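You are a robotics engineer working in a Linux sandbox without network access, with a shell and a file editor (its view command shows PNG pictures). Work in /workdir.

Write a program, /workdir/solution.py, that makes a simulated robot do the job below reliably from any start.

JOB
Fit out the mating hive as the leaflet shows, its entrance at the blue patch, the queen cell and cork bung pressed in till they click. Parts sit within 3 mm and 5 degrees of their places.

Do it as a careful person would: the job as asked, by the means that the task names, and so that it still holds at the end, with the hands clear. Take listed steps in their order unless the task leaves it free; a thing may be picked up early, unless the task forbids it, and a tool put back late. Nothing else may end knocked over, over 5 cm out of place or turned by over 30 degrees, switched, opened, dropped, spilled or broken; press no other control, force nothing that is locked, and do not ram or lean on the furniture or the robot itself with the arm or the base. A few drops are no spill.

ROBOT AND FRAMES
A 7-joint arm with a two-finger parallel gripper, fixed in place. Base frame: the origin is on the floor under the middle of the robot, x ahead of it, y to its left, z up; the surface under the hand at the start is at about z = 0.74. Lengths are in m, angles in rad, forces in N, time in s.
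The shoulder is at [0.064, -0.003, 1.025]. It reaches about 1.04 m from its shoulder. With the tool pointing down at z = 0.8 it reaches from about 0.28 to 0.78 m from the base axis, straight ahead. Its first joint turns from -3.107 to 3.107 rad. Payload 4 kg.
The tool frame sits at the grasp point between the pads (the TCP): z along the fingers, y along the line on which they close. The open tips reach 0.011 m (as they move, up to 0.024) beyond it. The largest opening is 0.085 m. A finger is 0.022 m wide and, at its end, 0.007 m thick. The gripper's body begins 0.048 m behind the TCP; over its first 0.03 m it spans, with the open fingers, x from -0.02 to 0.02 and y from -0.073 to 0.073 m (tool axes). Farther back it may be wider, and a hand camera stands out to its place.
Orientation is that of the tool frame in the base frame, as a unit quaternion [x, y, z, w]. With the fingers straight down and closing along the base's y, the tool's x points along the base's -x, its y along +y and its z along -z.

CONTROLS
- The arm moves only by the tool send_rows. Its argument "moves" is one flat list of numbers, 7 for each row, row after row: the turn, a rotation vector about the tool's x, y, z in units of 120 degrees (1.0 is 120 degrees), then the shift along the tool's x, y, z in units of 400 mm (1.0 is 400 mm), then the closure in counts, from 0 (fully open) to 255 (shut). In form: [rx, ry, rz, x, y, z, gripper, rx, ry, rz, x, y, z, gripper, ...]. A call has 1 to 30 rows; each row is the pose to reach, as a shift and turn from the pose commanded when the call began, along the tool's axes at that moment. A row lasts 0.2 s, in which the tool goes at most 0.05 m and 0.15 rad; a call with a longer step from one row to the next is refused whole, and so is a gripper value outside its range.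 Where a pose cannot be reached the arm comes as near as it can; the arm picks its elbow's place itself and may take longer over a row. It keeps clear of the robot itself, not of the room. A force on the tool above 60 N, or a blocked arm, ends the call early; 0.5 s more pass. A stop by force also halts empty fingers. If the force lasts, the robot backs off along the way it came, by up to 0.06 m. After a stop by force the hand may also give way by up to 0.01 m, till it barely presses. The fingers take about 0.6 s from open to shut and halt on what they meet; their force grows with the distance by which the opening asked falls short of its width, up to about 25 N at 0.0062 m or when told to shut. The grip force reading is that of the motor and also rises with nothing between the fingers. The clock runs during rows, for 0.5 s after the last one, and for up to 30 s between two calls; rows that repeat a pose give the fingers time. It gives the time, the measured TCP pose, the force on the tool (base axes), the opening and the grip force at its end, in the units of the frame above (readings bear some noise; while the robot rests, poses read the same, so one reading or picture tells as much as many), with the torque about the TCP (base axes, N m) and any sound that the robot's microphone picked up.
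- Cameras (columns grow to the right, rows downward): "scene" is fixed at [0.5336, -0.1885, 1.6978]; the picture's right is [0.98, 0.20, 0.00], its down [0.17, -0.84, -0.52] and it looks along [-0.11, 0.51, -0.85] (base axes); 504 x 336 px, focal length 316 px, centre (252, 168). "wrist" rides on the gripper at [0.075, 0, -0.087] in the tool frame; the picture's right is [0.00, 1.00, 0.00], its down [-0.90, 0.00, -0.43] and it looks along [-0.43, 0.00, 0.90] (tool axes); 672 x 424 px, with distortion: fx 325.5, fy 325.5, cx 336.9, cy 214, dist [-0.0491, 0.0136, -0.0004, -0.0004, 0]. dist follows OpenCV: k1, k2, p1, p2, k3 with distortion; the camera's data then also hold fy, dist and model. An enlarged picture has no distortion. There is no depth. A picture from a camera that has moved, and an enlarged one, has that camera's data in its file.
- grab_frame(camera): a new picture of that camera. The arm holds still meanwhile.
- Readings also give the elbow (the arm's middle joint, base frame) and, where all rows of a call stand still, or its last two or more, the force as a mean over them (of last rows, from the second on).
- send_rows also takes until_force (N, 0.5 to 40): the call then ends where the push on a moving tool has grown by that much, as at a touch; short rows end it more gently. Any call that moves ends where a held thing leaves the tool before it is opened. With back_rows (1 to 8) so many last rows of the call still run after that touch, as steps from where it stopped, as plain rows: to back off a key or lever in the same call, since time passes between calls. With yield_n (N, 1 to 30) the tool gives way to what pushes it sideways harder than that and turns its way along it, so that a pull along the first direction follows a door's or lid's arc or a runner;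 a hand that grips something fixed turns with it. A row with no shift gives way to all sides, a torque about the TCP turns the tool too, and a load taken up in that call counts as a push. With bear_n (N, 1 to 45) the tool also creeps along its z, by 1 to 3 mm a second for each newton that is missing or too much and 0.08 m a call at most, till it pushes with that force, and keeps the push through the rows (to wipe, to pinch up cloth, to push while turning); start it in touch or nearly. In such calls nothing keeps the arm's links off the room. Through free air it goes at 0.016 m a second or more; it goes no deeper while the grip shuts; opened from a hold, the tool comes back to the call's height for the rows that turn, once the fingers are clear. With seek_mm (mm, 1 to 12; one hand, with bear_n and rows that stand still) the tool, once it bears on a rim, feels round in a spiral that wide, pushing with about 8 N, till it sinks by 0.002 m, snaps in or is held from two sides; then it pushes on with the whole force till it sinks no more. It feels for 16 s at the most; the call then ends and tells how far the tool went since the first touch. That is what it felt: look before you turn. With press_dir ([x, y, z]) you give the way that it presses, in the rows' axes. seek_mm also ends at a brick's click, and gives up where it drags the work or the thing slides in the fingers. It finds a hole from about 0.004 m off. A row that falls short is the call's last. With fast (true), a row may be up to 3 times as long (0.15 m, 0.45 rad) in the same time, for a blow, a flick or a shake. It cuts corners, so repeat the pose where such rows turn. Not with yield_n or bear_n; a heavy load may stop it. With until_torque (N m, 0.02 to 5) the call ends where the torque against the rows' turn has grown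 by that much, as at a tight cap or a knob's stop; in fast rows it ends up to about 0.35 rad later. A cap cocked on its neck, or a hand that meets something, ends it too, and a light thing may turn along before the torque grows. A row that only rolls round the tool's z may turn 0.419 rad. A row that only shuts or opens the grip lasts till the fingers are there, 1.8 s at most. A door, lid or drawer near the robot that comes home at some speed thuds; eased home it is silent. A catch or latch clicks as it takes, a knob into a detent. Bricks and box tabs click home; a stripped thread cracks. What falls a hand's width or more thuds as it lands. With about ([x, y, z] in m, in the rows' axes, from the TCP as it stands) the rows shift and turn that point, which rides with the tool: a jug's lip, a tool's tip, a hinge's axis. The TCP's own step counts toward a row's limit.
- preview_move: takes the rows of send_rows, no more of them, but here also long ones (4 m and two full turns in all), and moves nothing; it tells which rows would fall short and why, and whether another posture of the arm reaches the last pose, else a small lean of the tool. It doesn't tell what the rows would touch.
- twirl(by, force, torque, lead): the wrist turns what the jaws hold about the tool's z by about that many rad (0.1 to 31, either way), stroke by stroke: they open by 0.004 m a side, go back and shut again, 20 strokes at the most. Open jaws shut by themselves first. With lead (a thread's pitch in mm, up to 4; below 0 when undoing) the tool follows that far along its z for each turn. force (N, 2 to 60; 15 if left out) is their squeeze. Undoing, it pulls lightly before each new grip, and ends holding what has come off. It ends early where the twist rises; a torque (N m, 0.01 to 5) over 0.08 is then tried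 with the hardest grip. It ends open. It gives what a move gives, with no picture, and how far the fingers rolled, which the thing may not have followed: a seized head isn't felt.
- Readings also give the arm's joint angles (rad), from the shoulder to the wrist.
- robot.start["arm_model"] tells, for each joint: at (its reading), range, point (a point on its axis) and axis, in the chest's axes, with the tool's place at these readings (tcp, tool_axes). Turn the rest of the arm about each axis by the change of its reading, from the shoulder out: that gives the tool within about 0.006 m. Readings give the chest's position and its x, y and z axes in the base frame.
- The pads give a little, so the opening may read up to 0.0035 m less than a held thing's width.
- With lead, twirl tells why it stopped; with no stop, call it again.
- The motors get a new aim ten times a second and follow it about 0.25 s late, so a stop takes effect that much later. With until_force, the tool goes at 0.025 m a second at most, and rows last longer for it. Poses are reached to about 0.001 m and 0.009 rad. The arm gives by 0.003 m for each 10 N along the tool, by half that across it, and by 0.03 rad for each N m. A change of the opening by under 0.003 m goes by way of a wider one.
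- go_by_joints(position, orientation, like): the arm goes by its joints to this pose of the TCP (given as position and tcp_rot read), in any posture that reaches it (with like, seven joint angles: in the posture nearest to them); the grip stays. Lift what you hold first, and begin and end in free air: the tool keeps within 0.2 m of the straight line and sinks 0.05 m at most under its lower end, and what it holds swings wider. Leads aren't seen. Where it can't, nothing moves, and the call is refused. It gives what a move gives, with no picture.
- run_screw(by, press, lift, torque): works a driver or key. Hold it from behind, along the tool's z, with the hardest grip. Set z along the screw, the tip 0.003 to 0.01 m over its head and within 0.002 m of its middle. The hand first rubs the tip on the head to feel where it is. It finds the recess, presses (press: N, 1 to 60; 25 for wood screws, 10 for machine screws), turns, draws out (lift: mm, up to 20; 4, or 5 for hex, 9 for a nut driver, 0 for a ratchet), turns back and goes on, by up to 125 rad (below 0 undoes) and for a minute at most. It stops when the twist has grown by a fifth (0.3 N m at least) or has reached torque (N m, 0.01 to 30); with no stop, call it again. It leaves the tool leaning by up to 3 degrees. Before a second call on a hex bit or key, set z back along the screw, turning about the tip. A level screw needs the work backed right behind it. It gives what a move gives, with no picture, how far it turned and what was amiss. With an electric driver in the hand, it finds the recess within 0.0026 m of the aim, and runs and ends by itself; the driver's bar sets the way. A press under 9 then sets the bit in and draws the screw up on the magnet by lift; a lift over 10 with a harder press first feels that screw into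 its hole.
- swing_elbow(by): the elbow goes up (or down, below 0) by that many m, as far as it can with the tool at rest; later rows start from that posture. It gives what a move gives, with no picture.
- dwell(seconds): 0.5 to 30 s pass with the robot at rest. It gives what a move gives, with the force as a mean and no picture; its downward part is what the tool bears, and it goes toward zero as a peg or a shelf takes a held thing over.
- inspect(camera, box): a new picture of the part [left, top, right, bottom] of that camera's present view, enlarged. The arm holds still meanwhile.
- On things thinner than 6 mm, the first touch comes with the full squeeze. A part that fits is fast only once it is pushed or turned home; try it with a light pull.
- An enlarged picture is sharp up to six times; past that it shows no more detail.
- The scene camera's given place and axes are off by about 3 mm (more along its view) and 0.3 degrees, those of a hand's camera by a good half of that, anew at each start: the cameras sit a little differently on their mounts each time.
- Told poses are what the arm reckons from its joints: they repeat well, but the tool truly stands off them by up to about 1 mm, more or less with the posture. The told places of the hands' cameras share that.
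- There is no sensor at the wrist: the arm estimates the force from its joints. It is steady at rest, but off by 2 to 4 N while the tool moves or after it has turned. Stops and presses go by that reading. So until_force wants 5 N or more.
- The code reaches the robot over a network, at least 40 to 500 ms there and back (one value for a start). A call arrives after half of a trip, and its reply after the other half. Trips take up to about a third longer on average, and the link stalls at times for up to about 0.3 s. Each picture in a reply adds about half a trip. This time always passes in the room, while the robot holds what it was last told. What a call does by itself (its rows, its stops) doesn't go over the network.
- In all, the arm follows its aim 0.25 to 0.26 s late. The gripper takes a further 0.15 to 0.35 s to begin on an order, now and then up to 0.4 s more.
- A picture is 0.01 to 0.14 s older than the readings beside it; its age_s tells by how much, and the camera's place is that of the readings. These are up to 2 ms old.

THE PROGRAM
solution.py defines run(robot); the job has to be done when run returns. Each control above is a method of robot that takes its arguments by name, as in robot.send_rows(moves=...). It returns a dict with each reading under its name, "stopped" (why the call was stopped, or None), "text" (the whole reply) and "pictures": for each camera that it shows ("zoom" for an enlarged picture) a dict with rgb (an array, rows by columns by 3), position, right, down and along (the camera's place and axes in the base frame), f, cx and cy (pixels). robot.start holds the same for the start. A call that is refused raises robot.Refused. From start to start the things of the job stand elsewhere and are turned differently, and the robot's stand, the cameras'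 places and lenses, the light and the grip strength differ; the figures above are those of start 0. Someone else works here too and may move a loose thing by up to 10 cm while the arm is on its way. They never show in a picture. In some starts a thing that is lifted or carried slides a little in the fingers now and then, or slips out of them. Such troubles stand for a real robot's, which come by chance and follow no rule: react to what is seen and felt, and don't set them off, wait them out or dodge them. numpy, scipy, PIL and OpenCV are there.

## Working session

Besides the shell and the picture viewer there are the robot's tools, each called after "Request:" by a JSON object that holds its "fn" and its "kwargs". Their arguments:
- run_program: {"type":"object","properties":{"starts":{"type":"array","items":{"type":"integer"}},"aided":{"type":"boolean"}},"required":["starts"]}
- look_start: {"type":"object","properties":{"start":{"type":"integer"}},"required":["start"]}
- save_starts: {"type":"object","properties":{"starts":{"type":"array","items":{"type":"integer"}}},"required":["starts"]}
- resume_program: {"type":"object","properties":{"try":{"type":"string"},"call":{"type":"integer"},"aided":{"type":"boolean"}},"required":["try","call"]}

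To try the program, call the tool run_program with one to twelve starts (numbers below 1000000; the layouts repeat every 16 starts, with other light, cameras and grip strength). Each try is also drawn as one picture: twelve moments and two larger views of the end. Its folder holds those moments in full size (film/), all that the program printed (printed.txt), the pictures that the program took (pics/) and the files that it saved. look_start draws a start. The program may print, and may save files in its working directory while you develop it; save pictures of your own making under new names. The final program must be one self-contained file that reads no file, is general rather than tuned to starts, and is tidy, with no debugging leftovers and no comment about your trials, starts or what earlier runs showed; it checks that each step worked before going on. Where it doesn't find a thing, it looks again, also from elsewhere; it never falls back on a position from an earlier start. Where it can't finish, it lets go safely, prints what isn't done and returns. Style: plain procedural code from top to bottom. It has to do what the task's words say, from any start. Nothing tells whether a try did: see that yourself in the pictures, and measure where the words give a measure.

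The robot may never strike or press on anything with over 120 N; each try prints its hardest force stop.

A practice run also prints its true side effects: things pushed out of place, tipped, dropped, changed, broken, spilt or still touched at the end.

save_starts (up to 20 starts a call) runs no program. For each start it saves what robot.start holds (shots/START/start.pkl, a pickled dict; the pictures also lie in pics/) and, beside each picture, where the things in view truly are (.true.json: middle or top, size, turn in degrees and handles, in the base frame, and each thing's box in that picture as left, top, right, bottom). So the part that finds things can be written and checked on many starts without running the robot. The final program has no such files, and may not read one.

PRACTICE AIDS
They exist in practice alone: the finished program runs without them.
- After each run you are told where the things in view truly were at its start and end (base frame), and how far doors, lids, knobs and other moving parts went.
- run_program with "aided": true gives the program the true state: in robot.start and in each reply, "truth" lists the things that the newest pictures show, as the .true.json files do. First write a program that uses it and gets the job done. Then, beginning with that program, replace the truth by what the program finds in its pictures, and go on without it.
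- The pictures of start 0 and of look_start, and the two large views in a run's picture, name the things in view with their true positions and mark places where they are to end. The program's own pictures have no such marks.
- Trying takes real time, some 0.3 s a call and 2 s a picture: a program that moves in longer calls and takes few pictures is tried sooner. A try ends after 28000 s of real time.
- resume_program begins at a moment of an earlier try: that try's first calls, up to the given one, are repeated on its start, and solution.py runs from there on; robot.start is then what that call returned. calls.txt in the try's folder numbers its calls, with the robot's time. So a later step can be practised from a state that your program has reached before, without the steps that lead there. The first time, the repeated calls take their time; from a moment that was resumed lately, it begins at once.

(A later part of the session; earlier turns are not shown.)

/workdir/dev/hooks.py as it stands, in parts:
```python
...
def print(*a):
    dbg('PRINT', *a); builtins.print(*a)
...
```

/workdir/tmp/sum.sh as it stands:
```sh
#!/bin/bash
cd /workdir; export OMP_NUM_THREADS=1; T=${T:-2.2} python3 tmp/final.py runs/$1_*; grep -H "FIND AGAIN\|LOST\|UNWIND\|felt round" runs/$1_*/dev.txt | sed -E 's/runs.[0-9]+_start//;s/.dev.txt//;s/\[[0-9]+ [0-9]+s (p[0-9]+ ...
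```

Request:
{"fn": "run_program", "kwargs": {"starts": [188,189,190,191,192,193,194,195,196,197,198,199], "aided": true}}

```text
start 188: the program ran to its end; ended at 935 s after 560 calls; force stops 0; side effects: none; picture: runs/044_start188/film.png
truly, at the start (base frame, m): hive body middle [0.214, 0.802, 0.79], turned -122.0 degrees; floor grille middle [0.129, 0.407, 0.748], turned -52.0 degrees; feeder tub middle [0.361, 0.251, 0.786], turned -58.0 degrees; comb frame middle [0.509, 0.346, 0.788], turned -45.0 degrees; fondant block middle [0.29, 0.32, 0.78], turned 160.0 degrees; comb frame middle [0.537, 0.318, 0.788], turned -45.0 degrees; comb frame middle [0.566, 0.29, 0.788], turned -45.0 degrees; comb frame middle [0.594, 0.262, 0.788], turned -45.0 degrees; entrance gate middle [0.198, 0.332, 0.771], turned -45.0 degrees; comb frame middle [0.622, 0.233, 0.788], turned -45.0 degrees; crown board middle [0.515, 0.112, 0.753], turned -40.0 degrees; hive roof middle [0.028, 0.627, 0.769], turned -49.0 degrees; queen excluder middle [0.656, 0.2, 0.796], turned -45.0 degrees; queen cell middle [0.187, 0.463, 0.762], turned 45.0 degrees; cork bung middle [0.269, 0.398, 0.75], turned 52.0 degrees; leaflet middle [0.55, 0.641, 0.873], turned -34.0 degrees
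truly, at the end (base frame, m): hive body middle [0.367, 0.481, 0.82], turned -45.0 degrees; feeder tub middle [0.435, 0.421, 0.816], turned -45.0 degrees; comb frame middle [0.3, 0.554, 0.828], turned -45.0 degrees; fondant block middle [0.437, 0.42, 0.814], turned 135.0 degrees; comb frame middle [0.324, 0.531, 0.828], turned -45.0 degrees; comb frame middle [0.346, 0.508, 0.828], turned -45.0 degrees; comb frame middle [0.37, 0.485, 0.828], turned -45.0 degrees; entrance gate middle [0.296, 0.459, 0.796], turned -45.0 degrees; comb frame middle [0.394, 0.462, 0.828], turned -45.0 degrees; crown board middle [0.515, 0.112, 0.753], turned -40.0 degrees; hive roof middle [0.028, 0.627, 0.769], turned -49.0 degrees; queen excluder middle [0.412, 0.445, 0.818], turned -45.0 degrees; queen cell middle [0.187, 0.463, 0.762], turned 45.0 degrees; cork bung middle [0.269, 0.398, 0.75], turned 52.0 degrees; leaflet middle [0.55, 0.641, 0.873], turned -34.0 degrees
Not fitted: crown, cell, bung, roof

start 189: the program ran to its end; ended at 822 s after 529 calls; force stops 0; side effects: none; picture: runs/044_start189/film.png
truly, at the start (base frame, m): hive body middle [0.293, 0.667, 0.79], turned -61.0 degrees; floor grille middle [0.277, 0.323, 0.748], turned -46.0 degrees; feeder tub middle [0.478, 0.183, 0.786], turned -49.0 degrees; comb frame middle [0.651, 0.276, 0.788], turned -45.0 degrees; fondant block middle [0.416, 0.229, 0.78], turned 145.0 degrees; comb frame middle [0.679, 0.247, 0.788], turned -45.0 degrees; comb frame middle [0.707, 0.219, 0.788], turned -45.0 degrees; comb frame middle [0.735, 0.191, 0.788], turned -45.0 degrees; entrance gate middle [0.339, 0.262, 0.771], turned -45.0 degrees; comb frame middle [0.764, 0.162, 0.788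], turned -45.0 degrees; crown board middle [0.616, 0.052, 0.753], turned -42.0 degrees; hive roof middle [0.152, 0.52, 0.769], turned -45.0 degrees; queen excluder middle [0.797, 0.129, 0.796], turned -45.0 degrees; queen cell middle [0.329, 0.392, 0.762], turned 45.0 degrees; cork bung middle [0.391, 0.3, 0.75], turned -128.0 degrees
truly, at the end (base frame, m): hive body middle [0.509, 0.411, 0.82], turned -45.0 degrees; feeder tub middle [0.577, 0.35, 0.816], turned -45.0 degrees; comb frame middle [0.442, 0.485, 0.828], turned -45.0 degrees; fondant block middle [0.577, 0.35, 0.814], turned 133.0 degrees; comb frame middle [0.465, 0.461, 0.828], turned -45.0 degrees; comb frame middle [0.488, 0.438, 0.828], turned -45.0 degrees; comb frame middle [0.513, 0.415, 0.828], turned -45.0 degrees; entrance gate middle [0.437, 0.389, 0.796], turned -45.0 degrees; comb frame middle [0.536, 0.391, 0.828], turned -45.0 degrees; crown board middle [0.616, 0.052, 0.753], turned -42.0 degrees; hive roof middle [0.152, 0.52, 0.769], turned -45.0 degrees; queen excluder middle [0.553, 0.375, 0.818], turned -45.0 degrees; queen cell middle [0.329, 0.392, 0.762], turned 45.0 degrees; cork bung middle [0.391, 0.3, 0.75], turned -128.0 degrees; leaflet middle [0.762, 0.56, 0.873], turned -55.0 degrees
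Not fitted: crown, cell, bung, roof

start 190: the program ran to its end; ended at 1194 s after 687 calls; force stops 0; side effects: none; picture: runs/044_start190/film.png
truly, at the start (base frame, m): hive body middle [0.593, 0.346, 0.79], turned -93.0 degrees; floor grille middle [0.343, 0.144, 0.748], turned -93.0 degrees; feeder tub middle [0.371, -0.128, 0.786], turned -83.0 degrees; comb frame middle [0.555, -0.165, 0.788], turned -90.0 degrees; fondant block middle [0.348, -0.016, 0.78], turned -87.0 degrees; comb frame middle [0.555, -0.205, 0.788], turned -90.0 degrees; comb frame middle [0.555, -0.245, 0.788], turned -90.0 degrees; comb frame middle [0.555, -0.285, 0.788], turned -90.0 degrees; entrance gate middle [0.325, 0.045, 0.771], turned -90.0 degrees; comb frame middle [0.555, -0.325, 0.788], turned -90.0 degrees; crown board middle [0.384, -0.358, 0.753], turned -89.0 degrees; hive roof middle [0.39, 0.36, 0.769], turned -93.0 degrees; queen excluder middle [0.555, -0.372, 0.796], turned -90.0 degrees; queen cell middle [0.41, 0.145, 0.762], turned 0.0 degrees; cork bung middle [0.42, 0.082, 0.75], turned 19.0 degrees; leaflet middle [0.837, -0.043, 0.873], turned -77.0 degrees
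truly, at the end (base frame, m): hive body middle [0.55, 0.031, 0.82], turned -90.0 degrees; feeder tub middle [0.554, -0.061, 0.816], turned -90.0 degrees; comb frame middle [0.555, 0.129, 0.828], turned -90.0 degrees; fondant block middle [0.555, -0.061, 0.814], turned -90.0 degrees; comb frame middle [0.555, 0.097, 0.828], turned -90.0 degrees; comb frame middle [0.555, 0.063, 0.828], turned -90.0 degrees; comb frame middle [0.555, 0.03, 0.828], turned -90.0 degrees; entrance gate middle [0.483, 0.066, 0.796], turned 90.0 degrees; comb frame middle [0.554, -0.002, 0.828], turned -90.0 degrees; crown board middle [0.384, -0.358, 0.753], turned -89.0 degrees; hive roof middle [0.39, 0.36, 0.769], turned -93.0 degrees; queen excluder middle [0.554, -0.027, 0.818], turned -90.0 degrees; queen cell middle [0.41, 0.145, 0.762], turned 0.0 degrees; cork bung middle [0.42, 0.082, 0.75], turned 19.0 degrees; leaflet middle [0.837, -0.043, 0.873], turned -77.0 degrees
Not fitted: crown, cell, bung, roof

start 191: the program ran to its end; ended at 2012 s after 997 calls; force stops 0; side effects: none; picture: runs/044_start191/film.png
truly, at the start (base frame, m): hive body middle [0.171, 0.718, 0.79], turned -59.0 degrees; floor grille middle [0.174, 0.375, 0.748], turned -45.0 degrees; feeder tub middle [0.426, 0.127, 0.786], turned 133.0 degrees; comb frame middle [0.545, 0.311, 0.788], turned -45.0 degrees; fondant block middle [0.358, 0.248, 0.78], turned -87.0 degrees; comb frame middle [0.573, 0.283, 0.788], turned -45.0 degrees; comb frame middle [0.601, 0.254, 0.788], turned -45.0 degrees; comb frame middle [0.629, 0.226, 0.788], turned -45.0 degrees; entrance gate middle [0.233, 0.297, 0.771], turned -45.0 degrees; comb frame middle [0.658, 0.198, 0.788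], turned -45.0 degrees; crown board middle [0.61, -0.018, 0.753], turned 141.0 degrees; hive roof middle [0.048, 0.547, 0.769], turned -45.0 degrees; queen excluder middle [0.691, 0.164, 0.796], turned -45.0 degrees; queen cell middle [0.206, 0.466, 0.752], turned -133.0 degrees; cork bung middle [0.298, 0.347, 0.75], turned 12.0 degrees
truly, at the end (base frame, m): hive body middle [0.403, 0.446, 0.82], turned -45.0 degrees; floor grille middle [0.382, 0.474, 0.772], turned -45.0 degrees; feeder tub middle [0.473, 0.386, 0.816], turned 135.0 degrees; comb frame middle [0.336, 0.521, 0.828], turned -45.0 degrees; fondant block middle [0.471, 0.386, 0.814], turned -45.0 degrees; comb frame middle [0.36, 0.497, 0.828], turned -45.0 degrees; comb frame middle [0.375, 0.48, 0.837], turned -45.0 degrees; comb frame middle [0.406, 0.45, 0.828], turned -45.0 degrees; entrance gate middle [0.331, 0.424, 0.796], turned -45.0 degrees; comb frame middle [0.43, 0.427, 0.828], turned -45.0 degrees; crown board middle [0.61, -0.018, 0.753], turned 141.0 degrees; hive roof middle [0.048, 0.547, 0.769], turned -45.0 degrees; queen excluder middle [0.447, 0.41, 0.818], turned -45.0 degrees; queen cell middle [0.206, 0.466, 0.752], turned -133.0 degrees; cork bung middle [0.298, 0.347, 0.75], turned 12.0 degrees; leaflet middle [0.685, 0.545, 0.873], turned -65.0 degrees
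Not fitted: crown, cell, bung, roof

start 192: the program ran to its end; ended at 1206 s after 630 calls; force stops 0; side effects: none; picture: runs/044_start192/film.png
truly, at the start (base frame, m): hive body middle [0.164, 0.793, 0.79], turned 131.0 degrees; floor grille middle [0.201, 0.41, 0.748], turned -50.0 degrees; feeder tub middle [0.41, 0.248, 0.786], turned -43.0 degrees; comb frame middle [0.58, 0.346, 0.788], turned -45.0 degrees; fondant block middle [0.341, 0.273, 0.78], turned -47.0 degrees; comb frame middle [0.608, 0.318, 0.788], turned -45.0 degrees; comb frame middle [0.636, 0.29, 0.788], turned -45.0 degrees; comb frame middle [0.665, 0.261, 0.788], turned -45.0 degrees; entrance gate middle [0.269, 0.332, 0.771], turned -45.0 degrees; comb frame middle [0.693, 0.233, 0.788], turned -45.0 degrees; crown board middle [0.551, 0.117, 0.753], turned -43.0 degrees; hive roof middle [0.051, 0.634, 0.769], turned -45.0 degrees; queen excluder middle [0.726, 0.2, 0.796], turned -45.0 degrees; queen cell middle [0.258, 0.463, 0.762], turned 45.0 degrees; cork bung middle [0.335, 0.386, 0.75], turned 36.0 degrees
truly, at the end (base frame, m): hive body middle [0.438, 0.482, 0.82], turned -45.0 degrees; feeder tub middle [0.506, 0.422, 0.816], turned -46.0 degrees; comb frame middle [0.371, 0.556, 0.828], turned -45.0 degrees; fondant block middle [0.507, 0.422, 0.814], turned -46.0 degrees; comb frame middle [0.394, 0.532, 0.828], turned -45.0 degrees; comb frame middle [0.419, 0.509, 0.828], turned -45.0 degrees; comb frame middle [0.442, 0.485, 0.828], turned -45.0 degrees; entrance gate middle [0.367, 0.46, 0.796], turned -45.0 degrees; comb frame middle [0.465, 0.462, 0.828], turned -45.0 degrees; crown board middle [0.551, 0.117, 0.753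], turned -43.0 degrees; hive roof middle [0.051, 0.634, 0.769], turned -45.0 degrees; queen excluder middle [0.482, 0.445, 0.818], turned -45.0 degrees; queen cell middle [0.258, 0.463, 0.762], turned 45.0 degrees; cork bung middle [0.335, 0.386, 0.75], turned 36.0 degrees; leaflet middle [0.604, 0.614, 0.873], turned -38.0 degrees
Not fitted: crown, cell, bung, roof

start 193: the program ran to its end; ended at 1260 s after 740 calls; force stops 0; side effects: none; picture: runs/044_start193/film.png
truly, at the start (base frame, m): hive body middle [0.271, 0.647, 0.79], turned -44.0 degrees; floor grille middle [0.238, 0.383, 0.748], turned -49.0 degrees; feeder tub middle [0.47, 0.197, 0.786], turned -53.0 degrees; comb frame middle [0.615, 0.311, 0.788], turned -45.0 degrees; fondant block middle [0.395, 0.269, 0.78], turned -50.0 degrees; comb frame middle [0.643, 0.283, 0.788], turned -45.0 degrees; comb frame middle [0.672, 0.255, 0.788], turned -45.0 degrees; comb frame middle [0.7, 0.226, 0.788], turned -45.0 degrees; entrance gate middle [0.304, 0.297, 0.771], turned -45.0 degrees; comb frame middle [0.728, 0.198, 0.788], turned -45.0 degrees; crown board middle [0.632, 0.07, 0.753], turned -46.0 degrees; hive roof middle [0.113, 0.562, 0.769], turned -44.0 degrees; queen excluder middle [0.762, 0.165, 0.796], turned -45.0 degrees; queen cell middle [0.307, 0.355, 0.759], turned 67.0 degrees; cork bung middle [0.39, 0.349, 0.75], turned 159.0 degrees
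truly, at the end (base frame, m): hive body middle [0.474, 0.446, 0.82], turned -45.0 degrees; feeder tub middle [0.542, 0.385, 0.816], turned -46.0 degrees; comb frame middle [0.408, 0.52, 0.828], turned -45.0 degrees; fondant block middle [0.541, 0.385, 0.814], turned -47.0 degrees; comb frame middle [0.431, 0.496, 0.828], turned -45.0 degrees; comb frame middle [0.455, 0.473, 0.828], turned -45.0 degrees; comb frame middle [0.478, 0.45, 0.828], turned -45.0 degrees; entrance gate middle [0.402, 0.423, 0.796], turned -45.0 degrees; comb frame middle [0.502, 0.427, 0.828], turned -45.0 degrees; crown board middle [0.632, 0.07, 0.753], turned -46.0 degrees; hive roof middle [0.113, 0.562, 0.769], turned -44.0 degrees; queen excluder middle [0.516, 0.409, 0.818], turned -45.0 degrees; queen cell middle [0.307, 0.355, 0.759], turned 67.0 degrees; cork bung middle [0.39, 0.349, 0.75], turned 159.0 degrees; leaflet middle [0.688, 0.563, 0.873], turned -52.0 degrees
Not fitted: crown, cell, bung, roof

start 194: the program ran to its end; ended at 1220 s after 750 calls; force stops 0; side effects: none; picture: runs/044_start194/film.png
truly, at the start (base frame, m): hive body middle [0.532, 0.32, 0.79], turned -87.0 degrees; floor grille middle [0.285, 0.168, 0.748], turned -100.0 degrees; feeder tub middle [0.303, -0.105, 0.786], turned 91.0 degrees; comb frame middle [0.505, -0.165, 0.788], turned -90.0 degrees; fondant block middle [0.333, -0.034, 0.78], turned -84.0 degrees; comb frame middle [0.505, -0.205, 0.788], turned -90.0 degrees; comb frame middle [0.505, -0.245, 0.788], turned -90.0 degrees; comb frame middle [0.505, -0.285, 0.788], turned -90.0 degrees; entrance gate middle [0.275, 0.045, 0.771], turned -90.0 degrees; comb frame middle [0.505, -0.325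, 0.788], turned -90.0 degrees; crown board middle [0.346, -0.312, 0.753], turned -88.0 degrees; hive roof middle [0.338, 0.399, 0.769], turned -89.0 degrees; queen excluder middle [0.505, -0.372, 0.796], turned -90.0 degrees; queen cell middle [0.363, 0.07, 0.759], turned -57.0 degrees; cork bung middle [0.366, 0.039, 0.75], turned -8.0 degrees
truly, at the end (base frame, m): hive body middle [0.5, 0.031, 0.82], turned -90.0 degrees; feeder tub middle [0.505, -0.06, 0.816], turned 90.0 degrees; comb frame middle [0.505, 0.13, 0.828], turned -91.0 degrees; fondant block middle [0.505, -0.06, 0.814], turned -90.0 degrees; comb frame middle [0.505, 0.097, 0.828], turned -91.0 degrees; comb frame middle [0.505, 0.065, 0.828], turned -90.0 degrees; comb frame middle [0.505, 0.03, 0.828], turned -90.0 degrees; entrance gate middle [0.434, 0.066, 0.796], turned 90.0 degrees; comb frame middle [0.504, -0.002, 0.828], turned -90.0 degrees; crown board middle [0.346, -0.312, 0.753], turned -88.0 degrees; hive roof middle [0.338, 0.399, 0.769], turned -89.0 degrees; queen excluder middle [0.506, -0.026, 0.818], turned -90.0 degrees; queen cell middle [0.363, 0.07, 0.759], turned -57.0 degrees; cork bung middle [0.366, 0.039, 0.75], turned -8.0 degrees; leaflet middle [0.78, 0.011, 0.873], turned -106.0 degrees
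Not fitted: crown, cell, bung, roof

start 195: the program ran to its end; ended at 1200 s after 733 calls; force stops 0; side effects: none; picture: runs/044_start195/film.png
truly, at the start (base frame, m): hive body middle [0.241, 0.764, 0.79], turned -46.0 degrees; floor grille middle [0.226, 0.416, 0.748], turned -49.0 degrees; feeder tub middle [0.446, 0.209, 0.786], turned -48.0 degrees; comb frame middle [0.58, 0.346, 0.788], turned -45.0 degrees; fondant block middle [0.369, 0.329, 0.78], turned -62.0 degrees; comb frame middle [0.608, 0.318, 0.788], turned -45.0 degrees; comb frame middle [0.636, 0.29, 0.788], turned -45.0 degrees; comb frame middle [0.665, 0.261, 0.788], turned -45.0 degrees; entrance gate middle [0.269, 0.332, 0.771], turned -45.0 degrees; comb frame middle [0.693, 0.233, 0.788], turned -45.0 degrees; crown board middle [0.615, 0.072, 0.753], turned -38.0 degrees; hive roof middle [0.07, 0.641, 0.769], turned -41.0 degrees; queen excluder middle [0.726, 0.2, 0.796], turned -45.0 degrees; queen cell middle [0.235, 0.579, 0.759], turned -128.0 degrees; cork bung middle [0.453, 0.65, 0.75], turned 95.0 degrees
truly, at the end (base frame, m): hive body middle [0.438, 0.482, 0.82], turned -45.0 degrees; feeder tub middle [0.507, 0.42, 0.816], turned -46.0 degrees; comb frame middle [0.372, 0.556, 0.828], turned -45.0 degrees; fondant block middle [0.507, 0.421, 0.814], turned -46.0 degrees; comb frame middle [0.396, 0.532, 0.828], turned -45.0 degrees; comb frame middle [0.419, 0.508, 0.828], turned -45.0 degrees; comb frame middle [0.442, 0.485, 0.828], turned -45.0 degrees; entrance gate middle [0.367, 0.46, 0.796], turned -45.0 degrees; comb frame middle [0.464, 0.462, 0.828], turned -45.0 degrees; crown board middle [0.615, 0.072, 0.753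], turned -38.0 degrees; hive roof middle [0.07, 0.641, 0.769], turned -41.0 degrees; queen excluder middle [0.482, 0.444, 0.818], turned -45.0 degrees; queen cell middle [0.235, 0.579, 0.759], turned -128.0 degrees; cork bung middle [0.29, 0.399, 0.75], turned 100.0 degrees; leaflet middle [0.681, 0.633, 0.873], turned -43.0 degrees
Not fitted: crown, cell, bung, roof

start 196: the program ran to its end; ended at 1358 s after 546 calls; force stops 0; side effects: none; picture: runs/044_start196/film.png
truly, at the start (base frame, m): hive body middle [0.332, 0.832, 0.79], turned -27.0 degrees; floor grille middle [0.232, 0.414, 0.748], turned -55.0 degrees; feeder tub middle [0.435, 0.191, 0.786], turned -49.0 degrees; comb frame middle [0.615, 0.311, 0.788], turned -45.0 degrees; fondant block middle [0.381, 0.243, 0.78], turned -47.0 degrees; comb frame middle [0.644, 0.283, 0.788], turned -45.0 degrees; comb frame middle [0.672, 0.254, 0.788], turned -45.0 degrees; comb frame middle [0.7, 0.226, 0.788], turned -45.0 degrees; entrance gate middle [0.304, 0.297, 0.771], turned -45.0 degrees; comb frame middle [0.728, 0.198, 0.788], turned -45.0 degrees; crown board middle [0.593, 0.066, 0.753], turned -45.0 degrees; hive roof middle [0.111, 0.606, 0.769], turned -48.0 degrees; queen excluder middle [0.762, 0.164, 0.796], turned -45.0 degrees; queen cell middle [0.33, 0.416, 0.759], turned -45.0 degrees; cork bung middle [0.374, 0.338, 0.75], turned -4.0 degrees
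truly, at the end (base frame, m): hive body middle [0.474, 0.444, 0.82], turned -45.0 degrees; feeder tub middle [0.543, 0.383, 0.816], turned -45.0 degrees; comb frame middle [0.613, 0.34, 0.77], turned -45.0 degrees; fondant block middle [0.542, 0.384, 0.814], turned -45.0 degrees; comb frame middle [0.646, 0.28, 0.788], turned -45.0 degrees; comb frame middle [0.672, 0.254, 0.788], turned -45.0 degrees; comb frame middle [0.7, 0.226, 0.788], turned -45.0 degrees; comb frame middle [0.728, 0.198, 0.788], turned -45.0 degrees; crown board middle [0.593, 0.066, 0.753], turned -45.0 degrees; hive roof middle [0.111, 0.606, 0.769], turned -48.0 degrees; queen excluder middle [0.517, 0.408, 0.818], turned -45.0 degrees; queen cell middle [0.33, 0.416, 0.759], turned -45.0 degrees; cork bung middle [0.374, 0.338, 0.75], turned -4.0 degrees; leaflet middle [0.669, 0.565, 0.873], turned -51.0 degrees
Not fitted: frame 1, frame 2, frame 3, frame 4, frame 5, crown, cell, bung, roof

start 197: the program ran to its end; ended at 1953 s after 1144 calls; force stops 0; side effects: none; picture: runs/044_start197/film.png
truly, at the start (base frame, m): hive body middle [0.604, 0.423, 0.79], turned 9.0 degrees; floor grille middle [0.282, 0.144, 0.748], turned -95.0 degrees; feeder tub middle [0.335, -0.135, 0.786], turned -99.0 degrees; comb frame middle [0.505, -0.165, 0.788], turned -90.0 degrees; fondant block middle [0.339, -0.032, 0.78], turned -76.0 degrees; comb frame middle [0.505, -0.205, 0.788], turned -90.0 degrees; comb frame middle [0.505, -0.245, 0.788], turned -90.0 degrees; comb frame middle [0.505, -0.285, 0.788], turned -90.0 degrees; entrance gate middle [0.275, 0.045, 0.771], turned -90.0 degrees; comb frame middle [0.505, -0.325, 0.788], turned -90.0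 degrees; crown board middle [0.332, -0.335, 0.753], turned -81.0 degrees; hive roof middle [0.321, 0.369, 0.769], turned 83.0 degrees; queen excluder middle [0.505, -0.372, 0.796], turned -90.0 degrees; queen cell middle [0.36, 0.145, 0.762], turned 0.0 degrees; cork bung middle [0.358, 0.047, 0.75], turned -69.0 degrees
truly, at the end (base frame, m): hive body middle [0.501, 0.031, 0.82], turned -90.0 degrees; feeder tub middle [0.505, -0.06, 0.816], turned -90.0 degrees; comb frame middle [0.505, 0.131, 0.828], turned -90.0 degrees; fondant block middle [0.506, -0.059, 0.814], turned -90.0 degrees; comb frame middle [0.506, 0.097, 0.828], turned 90.0 degrees; comb frame middle [0.505, 0.065, 0.828], turned -90.0 degrees; comb frame middle [0.506, 0.03, 0.828], turned -90.0 degrees; entrance gate middle [0.434, 0.066, 0.796], turned 90.0 degrees; comb frame middle [0.506, -0.002, 0.828], turned -90.0 degrees; crown board middle [0.332, -0.335, 0.753], turned -81.0 degrees; hive roof middle [0.321, 0.369, 0.769], turned 83.0 degrees; queen excluder middle [0.506, -0.026, 0.818], turned -90.0 degrees; queen cell middle [0.36, 0.145, 0.762], turned 0.0 degrees; cork bung middle [0.358, 0.047, 0.75], turned -69.0 degrees; leaflet middle [0.759, 0.052, 0.873], turned -98.0 degrees
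Not fitted: crown, cell, bung, roof

start 198: the program ran to its end; ended at 1038 s after 649 calls; force stops 0; side effects: none; picture: runs/044_start198/film.png
truly, at the start (base frame, m): hive body middle [0.218, 0.747, 0.79], turned -42.0 degrees; floor grille middle [0.156, 0.445, 0.748], turned 49.0 degrees; feeder tub middle [0.368, 0.283, 0.786], turned -45.0 degrees; comb frame middle [0.545, 0.382, 0.788], turned -45.0 degrees; fondant block middle [0.334, 0.345, 0.78], turned -53.0 degrees; comb frame middle [0.573, 0.353, 0.788], turned -45.0 degrees; comb frame middle [0.601, 0.325, 0.788], turned -45.0 degrees; comb frame middle [0.629, 0.297, 0.788], turned -45.0 degrees; entrance gate middle [0.233, 0.368, 0.771], turned -45.0 degrees; comb frame middle [0.658, 0.269, 0.788], turned -45.0 degrees; crown board middle [0.52, 0.165, 0.753], turned -51.0 degrees; hive roof middle [0.044, 0.652, 0.769], turned -47.0 degrees; queen excluder middle [0.691, 0.235, 0.796], turned -45.0 degrees; queen cell middle [0.223, 0.498, 0.762], turned 45.0 degrees; cork bung middle [0.317, 0.425, 0.75], turned -33.0 degrees
truly, at the end (base frame, m): hive body middle [0.403, 0.517, 0.82], turned -45.0 degrees; feeder tub middle [0.471, 0.456, 0.816], turned -46.0 degrees; comb frame middle [0.337, 0.592, 0.828], turned -45.0 degrees; fondant block middle [0.47, 0.457, 0.814], turned -46.0 degrees; comb frame middle [0.361, 0.568, 0.828], turned -45.0 degrees; comb frame middle [0.383, 0.544, 0.828], turned -45.0 degrees; comb frame middle [0.406, 0.521, 0.828], turned -45.0 degrees; entrance gate middle [0.331, 0.495, 0.796], turned -45.0 degrees; comb frame middle [0.43, 0.498, 0.828], turned -45.0 degrees; crown board middle [0.52, 0.165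, 0.753], turned -51.0 degrees; hive roof middle [0.044, 0.652, 0.769], turned -47.0 degrees; queen excluder middle [0.447, 0.48, 0.818], turned -45.0 degrees; queen cell middle [0.223, 0.498, 0.762], turned 45.0 degrees; cork bung middle [0.317, 0.425, 0.75], turned -33.0 degrees; leaflet middle [0.555, 0.701, 0.873], turned -43.0 degrees
Not fitted: crown, cell, bung, roof

start 199: the program ran to its end; ended at 1763 s after 963 calls; force stops 0; side effects: none; picture: runs/044_start199/film.png
truly, at the start (base frame, m): hive body middle [0.24, 0.836, 0.79], turned -116.0 degrees; floor grille middle [0.169, 0.387, 0.748], turned -29.0 degrees; feeder tub middle [0.359, 0.21, 0.786], turned -54.0 degrees; comb frame middle [0.545, 0.311, 0.788], turned -45.0 degrees; fondant block middle [0.309, 0.269, 0.78], turned -46.0 degrees; comb frame middle [0.573, 0.283, 0.788], turned -45.0 degrees; comb frame middle [0.601, 0.254, 0.788], turned -45.0 degrees; comb frame middle [0.629, 0.226, 0.788], turned -45.0 degrees; entrance gate middle [0.233, 0.297, 0.771], turned -45.0 degrees; comb frame middle [0.658, 0.198, 0.788], turned -45.0 degrees; crown board middle [0.527, 0.091, 0.753], turned -44.0 degrees; hive roof middle [0.046, 0.62, 0.769], turned -49.0 degrees; queen excluder middle [0.691, 0.164, 0.796], turned -45.0 degrees; queen cell middle [0.209, 0.462, 0.759], turned -158.0 degrees; cork bung middle [0.304, 0.34, 0.75], turned 46.0 degrees
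truly, at the end (base frame, m): hive body middle [0.403, 0.447, 0.82], turned -45.0 degrees; feeder tub middle [0.471, 0.384, 0.816], turned -45.0 degrees; comb frame middle [0.337, 0.521, 0.828], turned -45.0 degrees; fondant block middle [0.471, 0.384, 0.814], turned -45.0 degrees; comb frame middle [0.36, 0.498, 0.828], turned -45.0 degrees; comb frame middle [0.383, 0.475, 0.828], turned -45.0 degrees; comb frame middle [0.405, 0.45, 0.828], turned -45.0 degrees; entrance gate middle [0.332, 0.424, 0.796], turned -45.0 degrees; comb frame middle [0.43, 0.427, 0.828], turned -44.0 degrees; crown board middle [0.527, 0.091, 0.753], turned -44.0 degrees; hive roof middle [0.046, 0.62, 0.769], turned -49.0 degrees; queen excluder middle [0.446, 0.409, 0.818], turned -45.0 degrees; queen cell middle [0.209, 0.462, 0.759], turned -158.0 degrees; cork bung middle [0.304, 0.34, 0.75], turned 46.0 degrees; leaflet middle [0.62, 0.643, 0.873], turned -33.0 degrees
Not fitted: crown, cell, bung, roof
```

```bash
cd /workdir; grep -h DRAG runs/044_*/dev.txt | cut -d']' -f2- | sed 's/ DRAG //' | python3 -c "
import sys,numpy as np
D=[eval(l) for l in sys.stdin]
w=np.array([d[0] for d in D]);g=np.array([d[1] for d in D])
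for a in (0,1):
    print('axis',a,'fit',np.polyfit(w[:,a],g[:,a],1).round(2),'err mean',(g-w)[:,a].mean().round(2),'sd',(g-w)[:,a].std().round(2),'way sd',w[:,a].std().round(2))
print(len(D),np.sort(np.linalg.norm(g-w,axis=1)).round(1), [d[2] for d in D])
print(sorted(zip(w[:,0].tolist(),g[:,0].tolist())))
"; grep -H "LOST\|RESULT.*\(dropped\|False\)\|INDUCED" runs/044_*/dev.txt | sed 's/runs.044_start//; s/.dev.txt//' | sed -E 's/(LOST [a-z]+ ?[0-9]?) .* hive/\1 hive/' | cut -c1-110
```

```text
axis 0 fit [1.09 0.1 ] err mean 0.1 sd 0.38 way sd 1.08
axis 1 fit [1.03 0.66] err mean 0.64 sd 0.52 way sd 1.33
48 [0.  0.  0.1 0.3 0.4 0.4 0.4 0.4 0.4 0.4 0.4 0.4 0.5 0.6 0.6 0.6 0.6 0.6
 0.6 0.6 0.7 0.7 0.7 0.8 0.8 0.8 0.8 0.8 0.8 0.8 0.9 0.9 0.9 0.9 0.9 1.1
 1.1 1.1 1.1 1.2 1.2 1.2 1.2 1.3 1.4 1.4 2.2 2.2] [-0.0, -0.0, -0.0, -0.0, -0.0, -0.8, 0.0, 0.0, -0.0, -0.0, -0.0, 0.8, -0.0, -0.0, 0.8, -0.8, -0.0, -0.0, -0.0, -0.0, -0.0, -0.8, 0.8, -0.0, 0.0, -0.8, 0.8, 0.0, -0.0, -0.8, 0.8, -0.0, 0.0, 0.0, 0.0, 0.0, 0.0, 0.0, 0.0, 0.0, -0.0, -0.0, -0.0, -0.8, 0.0, 0.0, -0.8, 0.8]
[(-1.6, -1.6), (-1.6, -1.6), (-1.6, -1.6), (-1.6, -1.2), (-1.5, -2.4), (-1.5, -1.2), (-1.3, -2.0), (-1.2, -1.6), (-1.2, -1.2), (-1.2, -0.4), (-1.1, -0.8), (-1.1, -0.4), (-1.0, -1.2), (-1.0, -0.8), (-0.8, -1.2), (-0.8, -0.8), (-0.8, -0.4), (-0.6, -0.8), (-0.4, -0.8), (-0.4, -0.8), (-0.4, -0.4), (-0.4, -0.4), (-0.4, -0.4), (-0.4, -0.4), (-0.2, 0.4), (-0.1, -0.4), (0.0, 0.0), (0.3, 0.4), (0.4, 0.0), (0.4, 0.4), (0.4, 0.4), (0.4, 0.8), (0.5, 1.2), (0.6, 1.2), (0.8, 0.4), (0.8, 1.2), (0.8, 1.2), (0.8, 1.2), (0.8, 1.6), (1.2, 1.2), (1.2, 1.2), (1.3, 2.0), (1.5, 1.6), (1.6, 1.6), (1.6, 2.0), (1.6, 2.0), (1.8, 2.0), (2.4, 2.4)]
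190:[444 812s p75] INDUCED frame 1 7
190:[445 814s p75] LOST frame 1 hive [ 43.4  -0.5 117.6] [-0.21  0.1   0.27] from [-150.6   -0.5  139.8] [-0.1
190:[524 949s p94] RESULT frame 1 dropped True
191:[398 773s p63] INDUCED frame 2 9
191:[399 775s p63] LOST frame 2 hive [ 20.7   0.1 118. ] [ 0.03 -0.1   0.09] from [-213.9    0.2  140.9] [0.07
191:[481 926s p83] RESULT frame 2 dropped True
191:[496 954s p85] INDUCED frame 3 12
191:[497 956s p85] LOST frame 3 hive [-23.6   0.6 117.7] [-0.04  0.05 -0.14] from [-298.4    0.6  140.6] [ 0.0
191:[564 1096s p102] LOST frame 3 hive [-33.9  -0.8  47.9] [0.04 0.12 0.24] from [-49.8  -0.6   9.6] [  2.23 -
191:[572 1108s p104] RESULT frame 3 dropped True
191:[621 1192s p111] INDUCED frame 5 10
191:[622 1194s p111] LOST frame 5 hive [117.9   0.2 117.7] [-0.04 -0.23  0.13] from [-237.1    0.1  140.4] [ 0
191:[904 1849s p188] LOST frame 5 hive [106.7 -60.1 117.4] [-0.14 -0.19  2.28] from [-122.6  112.1  148.3] [-0
191:[988 1999s p208] RESULT frame 5 dropped True
192:[390 769s p61] INDUCED frame 2 8
192:[391 770s p61] LOST frame 2 hive [ 50.1  -0.3 118. ] [-0.17  0.08 -0.13] from [-185.6    1.2  140.2] [-0.2
192:[514 1012s p94] RESULT frame 2 dropped True
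193:[239 431s p44] LOST tub hive [ 153.2 -142.5  118. ] [-0.03 -0.22 -6.33] from [-24.9  37.8 148.4] [-0.03 -0
193:[442 789s p75] INDUCED frame 1 7
193:[443 790s p75] LOST frame 1 hive [ 43.4  -0.1 117.7] [-0.11  0.19  0.06] from [-151.9    0.4  139.8] [-0.1
193:[521 920s p94] RESULT frame 1 dropped True
193:[573 995s p102] LOST frame 3 hive [274.3  -0.2  12.2] [ 0.01  0.14 -0.17] from [-0.6  0.1 34.4] [-0.08  0.
194:[471 784s p83] INDUCED frame 2 12
194:[472 786s p83] LOST frame 2 hive [-56.6  -0.4 117.2] [-0.08 -0.25  0.15] from [-291.6    0.4  139.1] [-0.0
194:[570 950s p107] RESULT frame 2 dropped True
194:[660 1076s p121] LOST frame 5 hive [355.1   0.4  13.7] [-0.3   0.19  0.39] from [ 0.1 -1.  35.7] [-0.3   0
195:[427 720s p75] INDUCED frame 1 8
195:[428 721s p75] LOST frame 1 hive [ 15.1  -0.3 118. ] [ 0.07 -0.19  0.15] from [-179.1    0.5  139.7] [-0.0
195:[575 984s p111] RESULT frame 1 dropped True
196:[359 629s p57] INDUCED frame 1 4
196:[360 630s p57] LOST frame 1 hive [129.6   0.  118.1] [ 0.05  0.1  -0.16] from [-65.7   0.1 140.1] [ 0.14  
196:[542 1356s p71] RESULT frame 1 dropped False
197:[126 221s p27] LOST body hive [-398.4  100.1    6.1] [ 0.19  0.54 98.65] from [ 1.4  0.9 37.1] [0.53 0.08 
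197:[391 712s p75] LOST fondant hive [  71.1 -108.9  117. ] [ 0.15 -0.12  9.25] from [ 23.1  53.6 147.5] [ 0.1
197:[567 1000s p101] INDUCED frame 1 8
197:[568 1002s p101] LOST frame 1 hive [ 15.   -0.1 117.7] [ 0.16 -0.35 -0.02] from [-180.1    0.6  140.1] [ 0
197:[647 1137s p120] RESULT frame 1 dropped True
197:[662 1159s p122] INDUCED frame 2 6
197:[663 1161s p122] LOST frame 2 hive [108.6  -0.2 118.1] [-0.06 -0.13 -0.11] from [-126.2    0.7  140.4] [-0
197:[885 1559s p176] RESULT frame 2 dropped True
197:[938 1632s p184] INDUCED frame 4 11
197:[939 1633s p184] LOST frame 4 hive [ 30.1   0.1 117.2] [-0.03  0.1  -0.15] from [-284.8    1.   139.2] [-0
197:[1021 1753s p204] RESULT frame 4 dropped True
197:[1036 1777s p206] LOST frame 5 hive [ 41.3  -0.2 117.6] [-0.04  0.2   0.08] from [-313.6    0.8  139.6] [-
198:[444 736s p78] INDUCED frame 2 6
198:[445 737s p78] LOST frame 2 hive [108.   -0.1 118.1] [-0.26  0.12 -0.13] from [-127.3   -0.3  139.8] [-0.1
198:[529 879s p98] RESULT frame 2 dropped True
199:[379 684s p58] INDUCED frame 1 4
199:[380 686s p58] LOST frame 1 hive [127.9  -0.6 118.1] [-0.13  0.18 -0.04] from [-65.7   0.5 140.7] [-0.16  
199:[460 834s p77] RESULT frame 1 dropped True
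199:[585 1022s p97] INDUCED frame 4 10
199:[586 1024s p97] LOST frame 4 hive [ 84.2  -0.7 117.7] [ 0.01  0.01 -0.03] from [-231.3    0.9  140.2] [-0.
199:[882 1649s p176] RESULT frame 4 dropped True
```

```bash
cd /workdir; awk -F'[][ ]' '$2>=496 && $2<=1000' runs/044_start191/dev.txt | grep -v "steady\|>>\| base \|wide\|elbow" | cut -c1-210 | head -90
```

```text
[496 954s p85] INDUCED frame 3 12
[497 956s p85] LOST frame 3 [390.4 466.4 887.7] [ -0.08   0.08 -45.23] hive [-23.6   0.6 117.7] [-0.04  0.05 -0.14] from [-298.4    0.6  140.6] [ 0.01  0.17 -0.2 ]
[505 966s p87] SEATED frame 3 [-11.1   3.5   9.6] [-0.29 -0.62 -0.03] [0.22] (0.125, np.float64(1.0))
[514 983s p89] SEATED frame 3 [-14.8   7.3   2.3] [ 0.38 -0.09 -0.23] [0.27] (0.12398921832884097, np.float64(0.945))
[514 983s p89] FIND AGAIN frame 3 [390.4 466.4 887.7] [ -0.08   0.08 -45.23]
[524 997s p92]   sighted frame 3 [390. 466. 770.] [(np.float64(0.53), '[413.1 439.4 796.8] [  4.45  14.51 -46.95]'), (np.float64(0.46), '[405.6 432.4 795.3] [  0.59  16.56 -48.17]'), (np.float64(0.46), '[422.4 
[547 1044s p99]   closely frame 3 7 [(np.float64(0.52), '[413.  438.9 796.2] [  3.52  14.6  -47.21]'), (np.float64(0.31), '[433.5 426.8 871.7] [ -66.63 -151.43   -5.01]'), (np.float64(0.21), '[430.9 450.3 739.5
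[547 1044s p99] PLAN frame 3 {'pose': '[-0.  -4.2 98.7] [-123.13 -123.13   -8.61]', 'width': 18, 'cost': np.float64(36.91475648316015), 'name': 'frame 3', 'source': '[413.  438.9 796.2] [  3.52  14.6  -47.21]',
[555 1081s p101]  seen frame 3 [-0.2  0.2  0.2] [ 0.09 -0.07 -0.11] 0.88 joints [ 43.  37.   6.  82. -21.  59.  13.]
[558 1086s p101]  down None [ 0.6 -0.   0.1] [ 0.23 -0.22 -0.14] [ 0.1 -1.4  0.9]
[559 1088s p101]  shut 17.9 20.6 [ 0.5  0.  -0.1] [ 0.23 -0.2  -0.03] [ 0.2 -0.5  0.9]
[560 1090s p101]  lifted None 17.9 [ 0.4  0.9 -3.4]
[564 1096s p102]  in hand frame 3 [-0.2 -1.   0.1] [-0.07  0.11  0.06] 0.45 33
[564 1096s p102]  inserted True 0 [  3.3  -0.1 -29.8] [ 0.15 -0.04 -0.14] [0.3 1.2 0. ] False
[564 1096s p102] LOST frame 3 [382.1 472.8 817.9] [  0.03   0.13 -44.88] hive [-33.9  -0.8  47.9] [0.04 0.12 0.24] from [-49.8  -0.6   9.6] [  2.23 -14.29   2.58]
[572 1108s p104] SEATED frame 3 [-2.  -0.5 -1.2] [-0.03 -0.07  0.  ] [0.38] (0.6794871794871795, np.float64(1.0))
[572 1108s p104] RESULT frame 3 dropped True
[573 1108s p104] leaflet 0.38 [135. 262. -30.] [  0.  -0. -18.]
[573 1108s p104] PLAN frame 4 {'pose': '[-0.   0.  92.4] [127.28 127.28   0.  ]', 'width': 18, 'cost': np.float64(8.458700774204072), 'name': 'frame 4', 'source': '[629.2 226.2 747.9] [ -0.16  -0.08 -45.03]', '
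[580 1121s p106]  seen frame 4 [ 0.4 -0.   0.2] [ 0.03  0.07 -0.14] 0.74 joints [27. 50. 10. 63. -8. 68. 28.]
[583 1126s p106]  down None [-0.2 -0.5  0.2] [-0.11 -0.11 -0.19] [ 0.3 -1.4  1.4]
[584 1128s p106]  shut 17.9 21.3 [-0.2 -0.6  0.1] [-0.11 -0.11 -0.19] [ 0.4 -1.6  1.2]
[585 1130s p106]  lifted None 17.9 [-1.2  1.9 -3.1]
[589 1139s p107]  in hand frame 4 [-0.1  0.5  0.4] [ 0.24 -0.04 -0.12] 0.81 5
[595 1149s p107]  inserted False 3 [-0.5 -0.  -2.7] [0.02 0.36 0.07] [-0.5 -0.3 -0.5] False
[606 1164s p109] SEATED frame 4 [-0.2 -0.8 -0.2] [ 0.2   0.12 -0.01] [0.46] (0.755, np.float64(1.0))
[606 1164s p109] RESULT frame 4 plain True
[607 1164s p109] leaflet 0.36 [135. 262. -30.] [  0.  -0. -18.]
[607 1164s p109] PLAN frame 5 {'pose': '[-0.   0.  97.4] [127.28 127.28   0.  ]', 'width': 18, 'cost': np.float64(12.736500798648711), 'name': 'frame 5', 'source': '[657.5 197.9 748. ] [ -0.16  -0.08 -45.03]', 
[615 1179s p111]  seen frame 5 [ 0.1 -0.4  0.2] [-0.06  0.03 -0.22] 0.68 joints [23. 52. 10. 57. -8. 71. 31.]
[618 1184s p111]  down None [0.3 0.  0.5] [-0.07 -0.02 -0.27] [-0.1  1.1  0.4]
[619 1186s p111]  shut 17.9 20.4 [0.3 0.1 0. ] [ 0.04  0.02 -0.27] [0.  1.5 0. ]
[620 1188s p111]  lifted None 17.9 [-0.5  1.3 -1. ]
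[621 1192s p111] INDUCED frame 5 10
[622 1194s p111] LOST frame 5 [489.9 366.1 887.8] [ -0.17  -0.17 -44.97] hive [117.9   0.2 117.7] [-0.04 -0.23  0.13] from [-237.1    0.1  140.4] [ 0.03 -0.08  0.05]
[623 1195s p111] FIND AGAIN frame 5 [489.9 366.1 887.8] [ -0.17  -0.17 -44.97]
[639 1215s p116]   sighted frame 5 [490. 366. 770.] [(np.float64(0.43), '[393.2 476.3 880.9] [-115.53   47.93   91.04]'), (np.float64(0.34), '[339.  530.8 865.4] [ 33.27  69.81 -37.89]'), (np.float64(0.36), '[3
[667 1280s p125]   closely frame 5 9 [(np.float64(0.32), '[326.3 528.3 876.3] [100.   -41.55 101.48]'), (np.float64(0.31), '[393.6 476.3 879.1] [-112.76   46.94   91.17]'), (np.float64(0.29), '[383.  471.2 878.
[684 1323s p130]   sighted frame 5 [620. 366. 770.] [(np.float64(0.5), '[531.3 348.2 742.8] [ -6.11 -14.65 -44.48]'), (np.float64(0.37), '[539.2 342.9 745.1] [ -7.49 -22.35 -44.92]'), (np.float64(0.35), '[529.3
[713 1388s p139]   closely frame 5 9 [(np.float64(0.4), '[531.3 348.  742.5] [ -6.08 -15.05 -44.72]'), (np.float64(0.31), '[523.9 351.2 821.1] [165.37 -68.5    2.48]'), (np.float64(0.31), '[530.4 348.6 742.8] [
[713 1388s p139] PLAN frame 5 {'pose': '[ 26.  -62.8  75. ] [ 52.38 -90.73 -90.73]', 'width': np.float64(9.199999999999989), 'cost': np.float64(306.2027926830478), 'name': 'frame 5', 'source': '[531.3 348.  742
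[722 1435s p141]  seen frame 5 [-0.4 -0.4 -0.5] [-0.19  0.32 -0.77] 0.38 joints [-38. 111. -93.  89.  40.  56. 175.]
[723 1438s p141] FIND AGAIN frame 5 [531.3 348.  742.5] [ -6.08 -15.05 -44.72]
[724 1443s p141] UNWIND [ -9.  37. -87.  71.  39. 103. 136.]
[739 1472s p145]   sighted frame 5 [523. 356. 770.] [(np.float64(0.53), '[530.7 348.5 742.3] [ -5.77 -14.25 -44.7 ]'), (np.float64(0.35), '[534.3 361.2 818. ] [ 68.55 165.61  -4.66]'), (np.float64(0.38), '[540.
[765 1525s p153]   closely frame 5 8 [(np.float64(0.47), '[531.5 347.4 741.9] [-18.71   7.77 133.93]'), (np.float64(0.31), '[523.4 359.6 740.7] [  2.26  -1.09 -45.51]'), (np.float64(0.27), '[524.5 357.4 748.2] 
[765 1525s p153] PLAN frame 5 {'pose': '[-20.1  70.1  75. ] [ -29.58  110.4  -110.4 ]', 'width': np.float64(9.199999999999989), 'cost': np.float64(305.31704354714896), 'name': 'frame 5', 'source': '[531.5 347.4
[774 1572s p155]  seen frame 5 [ 2.9 -2.   0.8] [-0.04 -0.41 -0.8 ] 0.41 joints [ -15.   71.  -14.  122. -101.   71.  119.]
[775 1575s p155] FIND AGAIN frame 5 [531.5 347.4 741.9] [-18.71   7.77 133.93]
[791 1597s p160]   sighted frame 5 [524. 355. 770.] [(np.float64(0.57), '[530.5 348.7 741.8] [-17.56   7.24 134.18]'), (np.float64(0.42), '[532.1 351.9 742.5] [ -2.98  -2.53 135.01]'), (np.float64(0.41), '[524.
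[820 1656s p169]   closely frame 5 9 [(np.float64(0.43), '[531.1 348.2 742. ] [-18.46   7.51 133.98]'), (np.float64(0.34), '[525.7 353.6 742.4] [  1.24   2.42 -44.87]'), (np.float64(0.34), '[530.3 348.1 752.3] 
[820 1656s p169] PLAN frame 5 {'pose': '[-21.3  70.5  75. ] [ -41.77  100.84 -100.84]', 'width': np.float64(9.199999999999989), 'cost': np.float64(309.329188588894), 'name': 'frame 5', 'source': '[531.1 348.2 7
[829 1700s p171]  seen frame 5 [0.  0.6 0. ] [ 0.1  -0.13  0.15] 0.47 joints [-10.  67.  -9. 108. -83.  72.  95.]
[832 1706s p171]  down None [-0.3 -0.6 -0.5] [-0.    0.24 -0.16] [-0.9 -0.2  0.8]
[833 1707s p171]  shut 9.9 20.7 [-0.6  0.1 -0.7] [ 0.18  0.01 -0.1 ] [-1.5  0.6  1. ]
[834 1710s p171]  lifted None 9.9 [ 1.1  0.8 -1.4]
[839 1722s p172]  in hand frame 5 [ 0.5 -0.4 -0. ] [ 0.24 -0.32 -0.4 ] 0.58 33
[841 1729s p172]  set down [ 0.2 -0.3  0.1] [ 0.28  0.05 -0.1 ] [-0.4  1.2 -2.7]
[845 1735s p172] FIND AGAIN frame 5 [462.2 166.9 740.6] [  0.04  -0.38 139.95]
[861 1758s p177]   sighted frame 5 [462. 167. 770.] [(np.float64(0.92), '[462.4 166.8 739.7] [  0.14  -0.05 140.3 ]'), (np.float64(0.62), '[469.2 175.  740. ] [  0.19  -0.08 140.24]'), (np.float64(0.59), '[452.
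[890 1812s p186]   closely frame 5 9 [(np.float64(0.64), '[463.  166.4 740.1] [ -0.61   0.09 140.27]'), (np.float64(0.42), '[452.3 155.4 739.7] [  0.11   0.24 -39.71]'), (np.float64(0.28), '[464.  164.9 821. ] 
[890 1812s p186] PLAN frame 5 {'pose': '[-0.   0.  97.4] [127.28 127.28   0.  ]', 'width': 18, 'cost': np.float64(12.93675238204684), 'name': 'frame 5', 'source': '[463.  166.4 740.1] [ -0.07  -0.48 -39.73]', '
[898 1836s p188]  seen frame 5 [-0.1 -0.5  0.1] [-0.08 -0.01 -0.17] 0.7 joints [ 24.  30.   2. 105.  -1.  45.  29.]
[901 1841s p188]  down None [-0.4  0.2  0.8] [ 0.12  0.2  -0.22] [-1.2 -1.   0.1]
[902 1843s p188]  shut 17.9 21.1 [-0.4  0.2  0.4] [ 0.12  0.2  -0.22] [-1.6 -1.8  0.1]
[903 1845s p188]  lifted None 17.9 [ 0.1  0.9 -1.6]
[904 1849s p188] LOST frame 5 [439.3 331.6 887.6] [ -0.25  -0.08 -42.82] hive [106.7 -60.1 117.4] [-0.14 -0.19  2.28] from [-122.6  112.1  148.3] [-0.31  0.3  -3.09]
[905 1851s p188] FIND AGAIN frame 5 [439.3 331.6 887.6] [ -0.25  -0.08 -42.82]
[922 1872s p193]   sighted frame 5 [439. 332. 770.] [(np.float64(0.71), '[454.5 213.6 740. ] [ -0.13   0.27 139.78]'), (np.float64(0.36), '[390.8 473.8 881.1] [-114.15   47.21   88.63]'), (np.float64(0.37), '[3
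[951 1928s p202]   closely frame 5 9 [(np.float64(0.66), '[454.4 213.8 740.2] [ -0.37  -0.08 140.05]'), (np.float64(0.43), '[461.1 222.7 740.2] [  0.11  -0.31 140.06]'), (np.float64(0.4), '[445.1 203.6 740.1] [
[951 1928s p202] PLAN frame 5 {'pose': '[-0.   0.  97.4] [127.28 127.28   0.  ]', 'width': 18, 'cost': np.float64(12.704612946711284), 'name': 'frame 5', 'source': '[454.4 213.8 740.2] [  0.06  -0.29 -39.95]', 
[959 1952s p204]  seen frame 5 [ 0.  -0.2  0.2] [-0.08  0.04 -0.02] 0.79 joints [ 39.  32.  15. 102. -11.  47.  32.]
[962 1957s p204]  down None [ 0.4 -0.1  0.4] [ 0.1  -0.12 -0.02] [-1.1  0.5  2. ]
[963 1959s p204]  shut 17.9 20.6 [ 0.3 -0.6  0.5] [ 0.1  -0.12 -0.02] [-0.9  0.4  2.2]
[964 1961s p204]  lifted None 17.9 [ 0.  -0.7 -2.2]
[968 1969s p205]  in hand frame 5 [-1.  -3.7 -2.1] [-2.32  0.46  0.15] 0.79 5
[975 1981s p205]  inserted True 0 [0.2 0.6 2.6] [ 0.15 -0.11 -0.11] [-2.  -0.1  2.2] False
[977 1983s p206]  in hand frame 5 [ 1.4  0.2 -8.4] [ 0.15 -0.66 -0.05] 0.84 5
[988 1999s p208] SEATED frame 5 [-0.2 -0.5 -0.2] [ 0.15  0.08 -0.03] [0.61] (0.765, np.float64(1.0))
[988 1999s p208] RESULT frame 5 dropped True
[992 2003s p209] SEATED tub [ 1.1  1.3 -0.2] [-0.29 -0.18 -0.2 ] [0.58] (0.43859649122807015, np.float64(0.57))
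[996 2008s p210] SEATED fondant [0.4 0.4 0. ] [0.  0.  0.8] [0.8] (0.8542713567839196, np.float64(0.995))
[997 2011s p210] PRINT Not fitted: crown, cell, bung, roof
[997 2011s p210] USAGE 288 MB 467 s cpu
```

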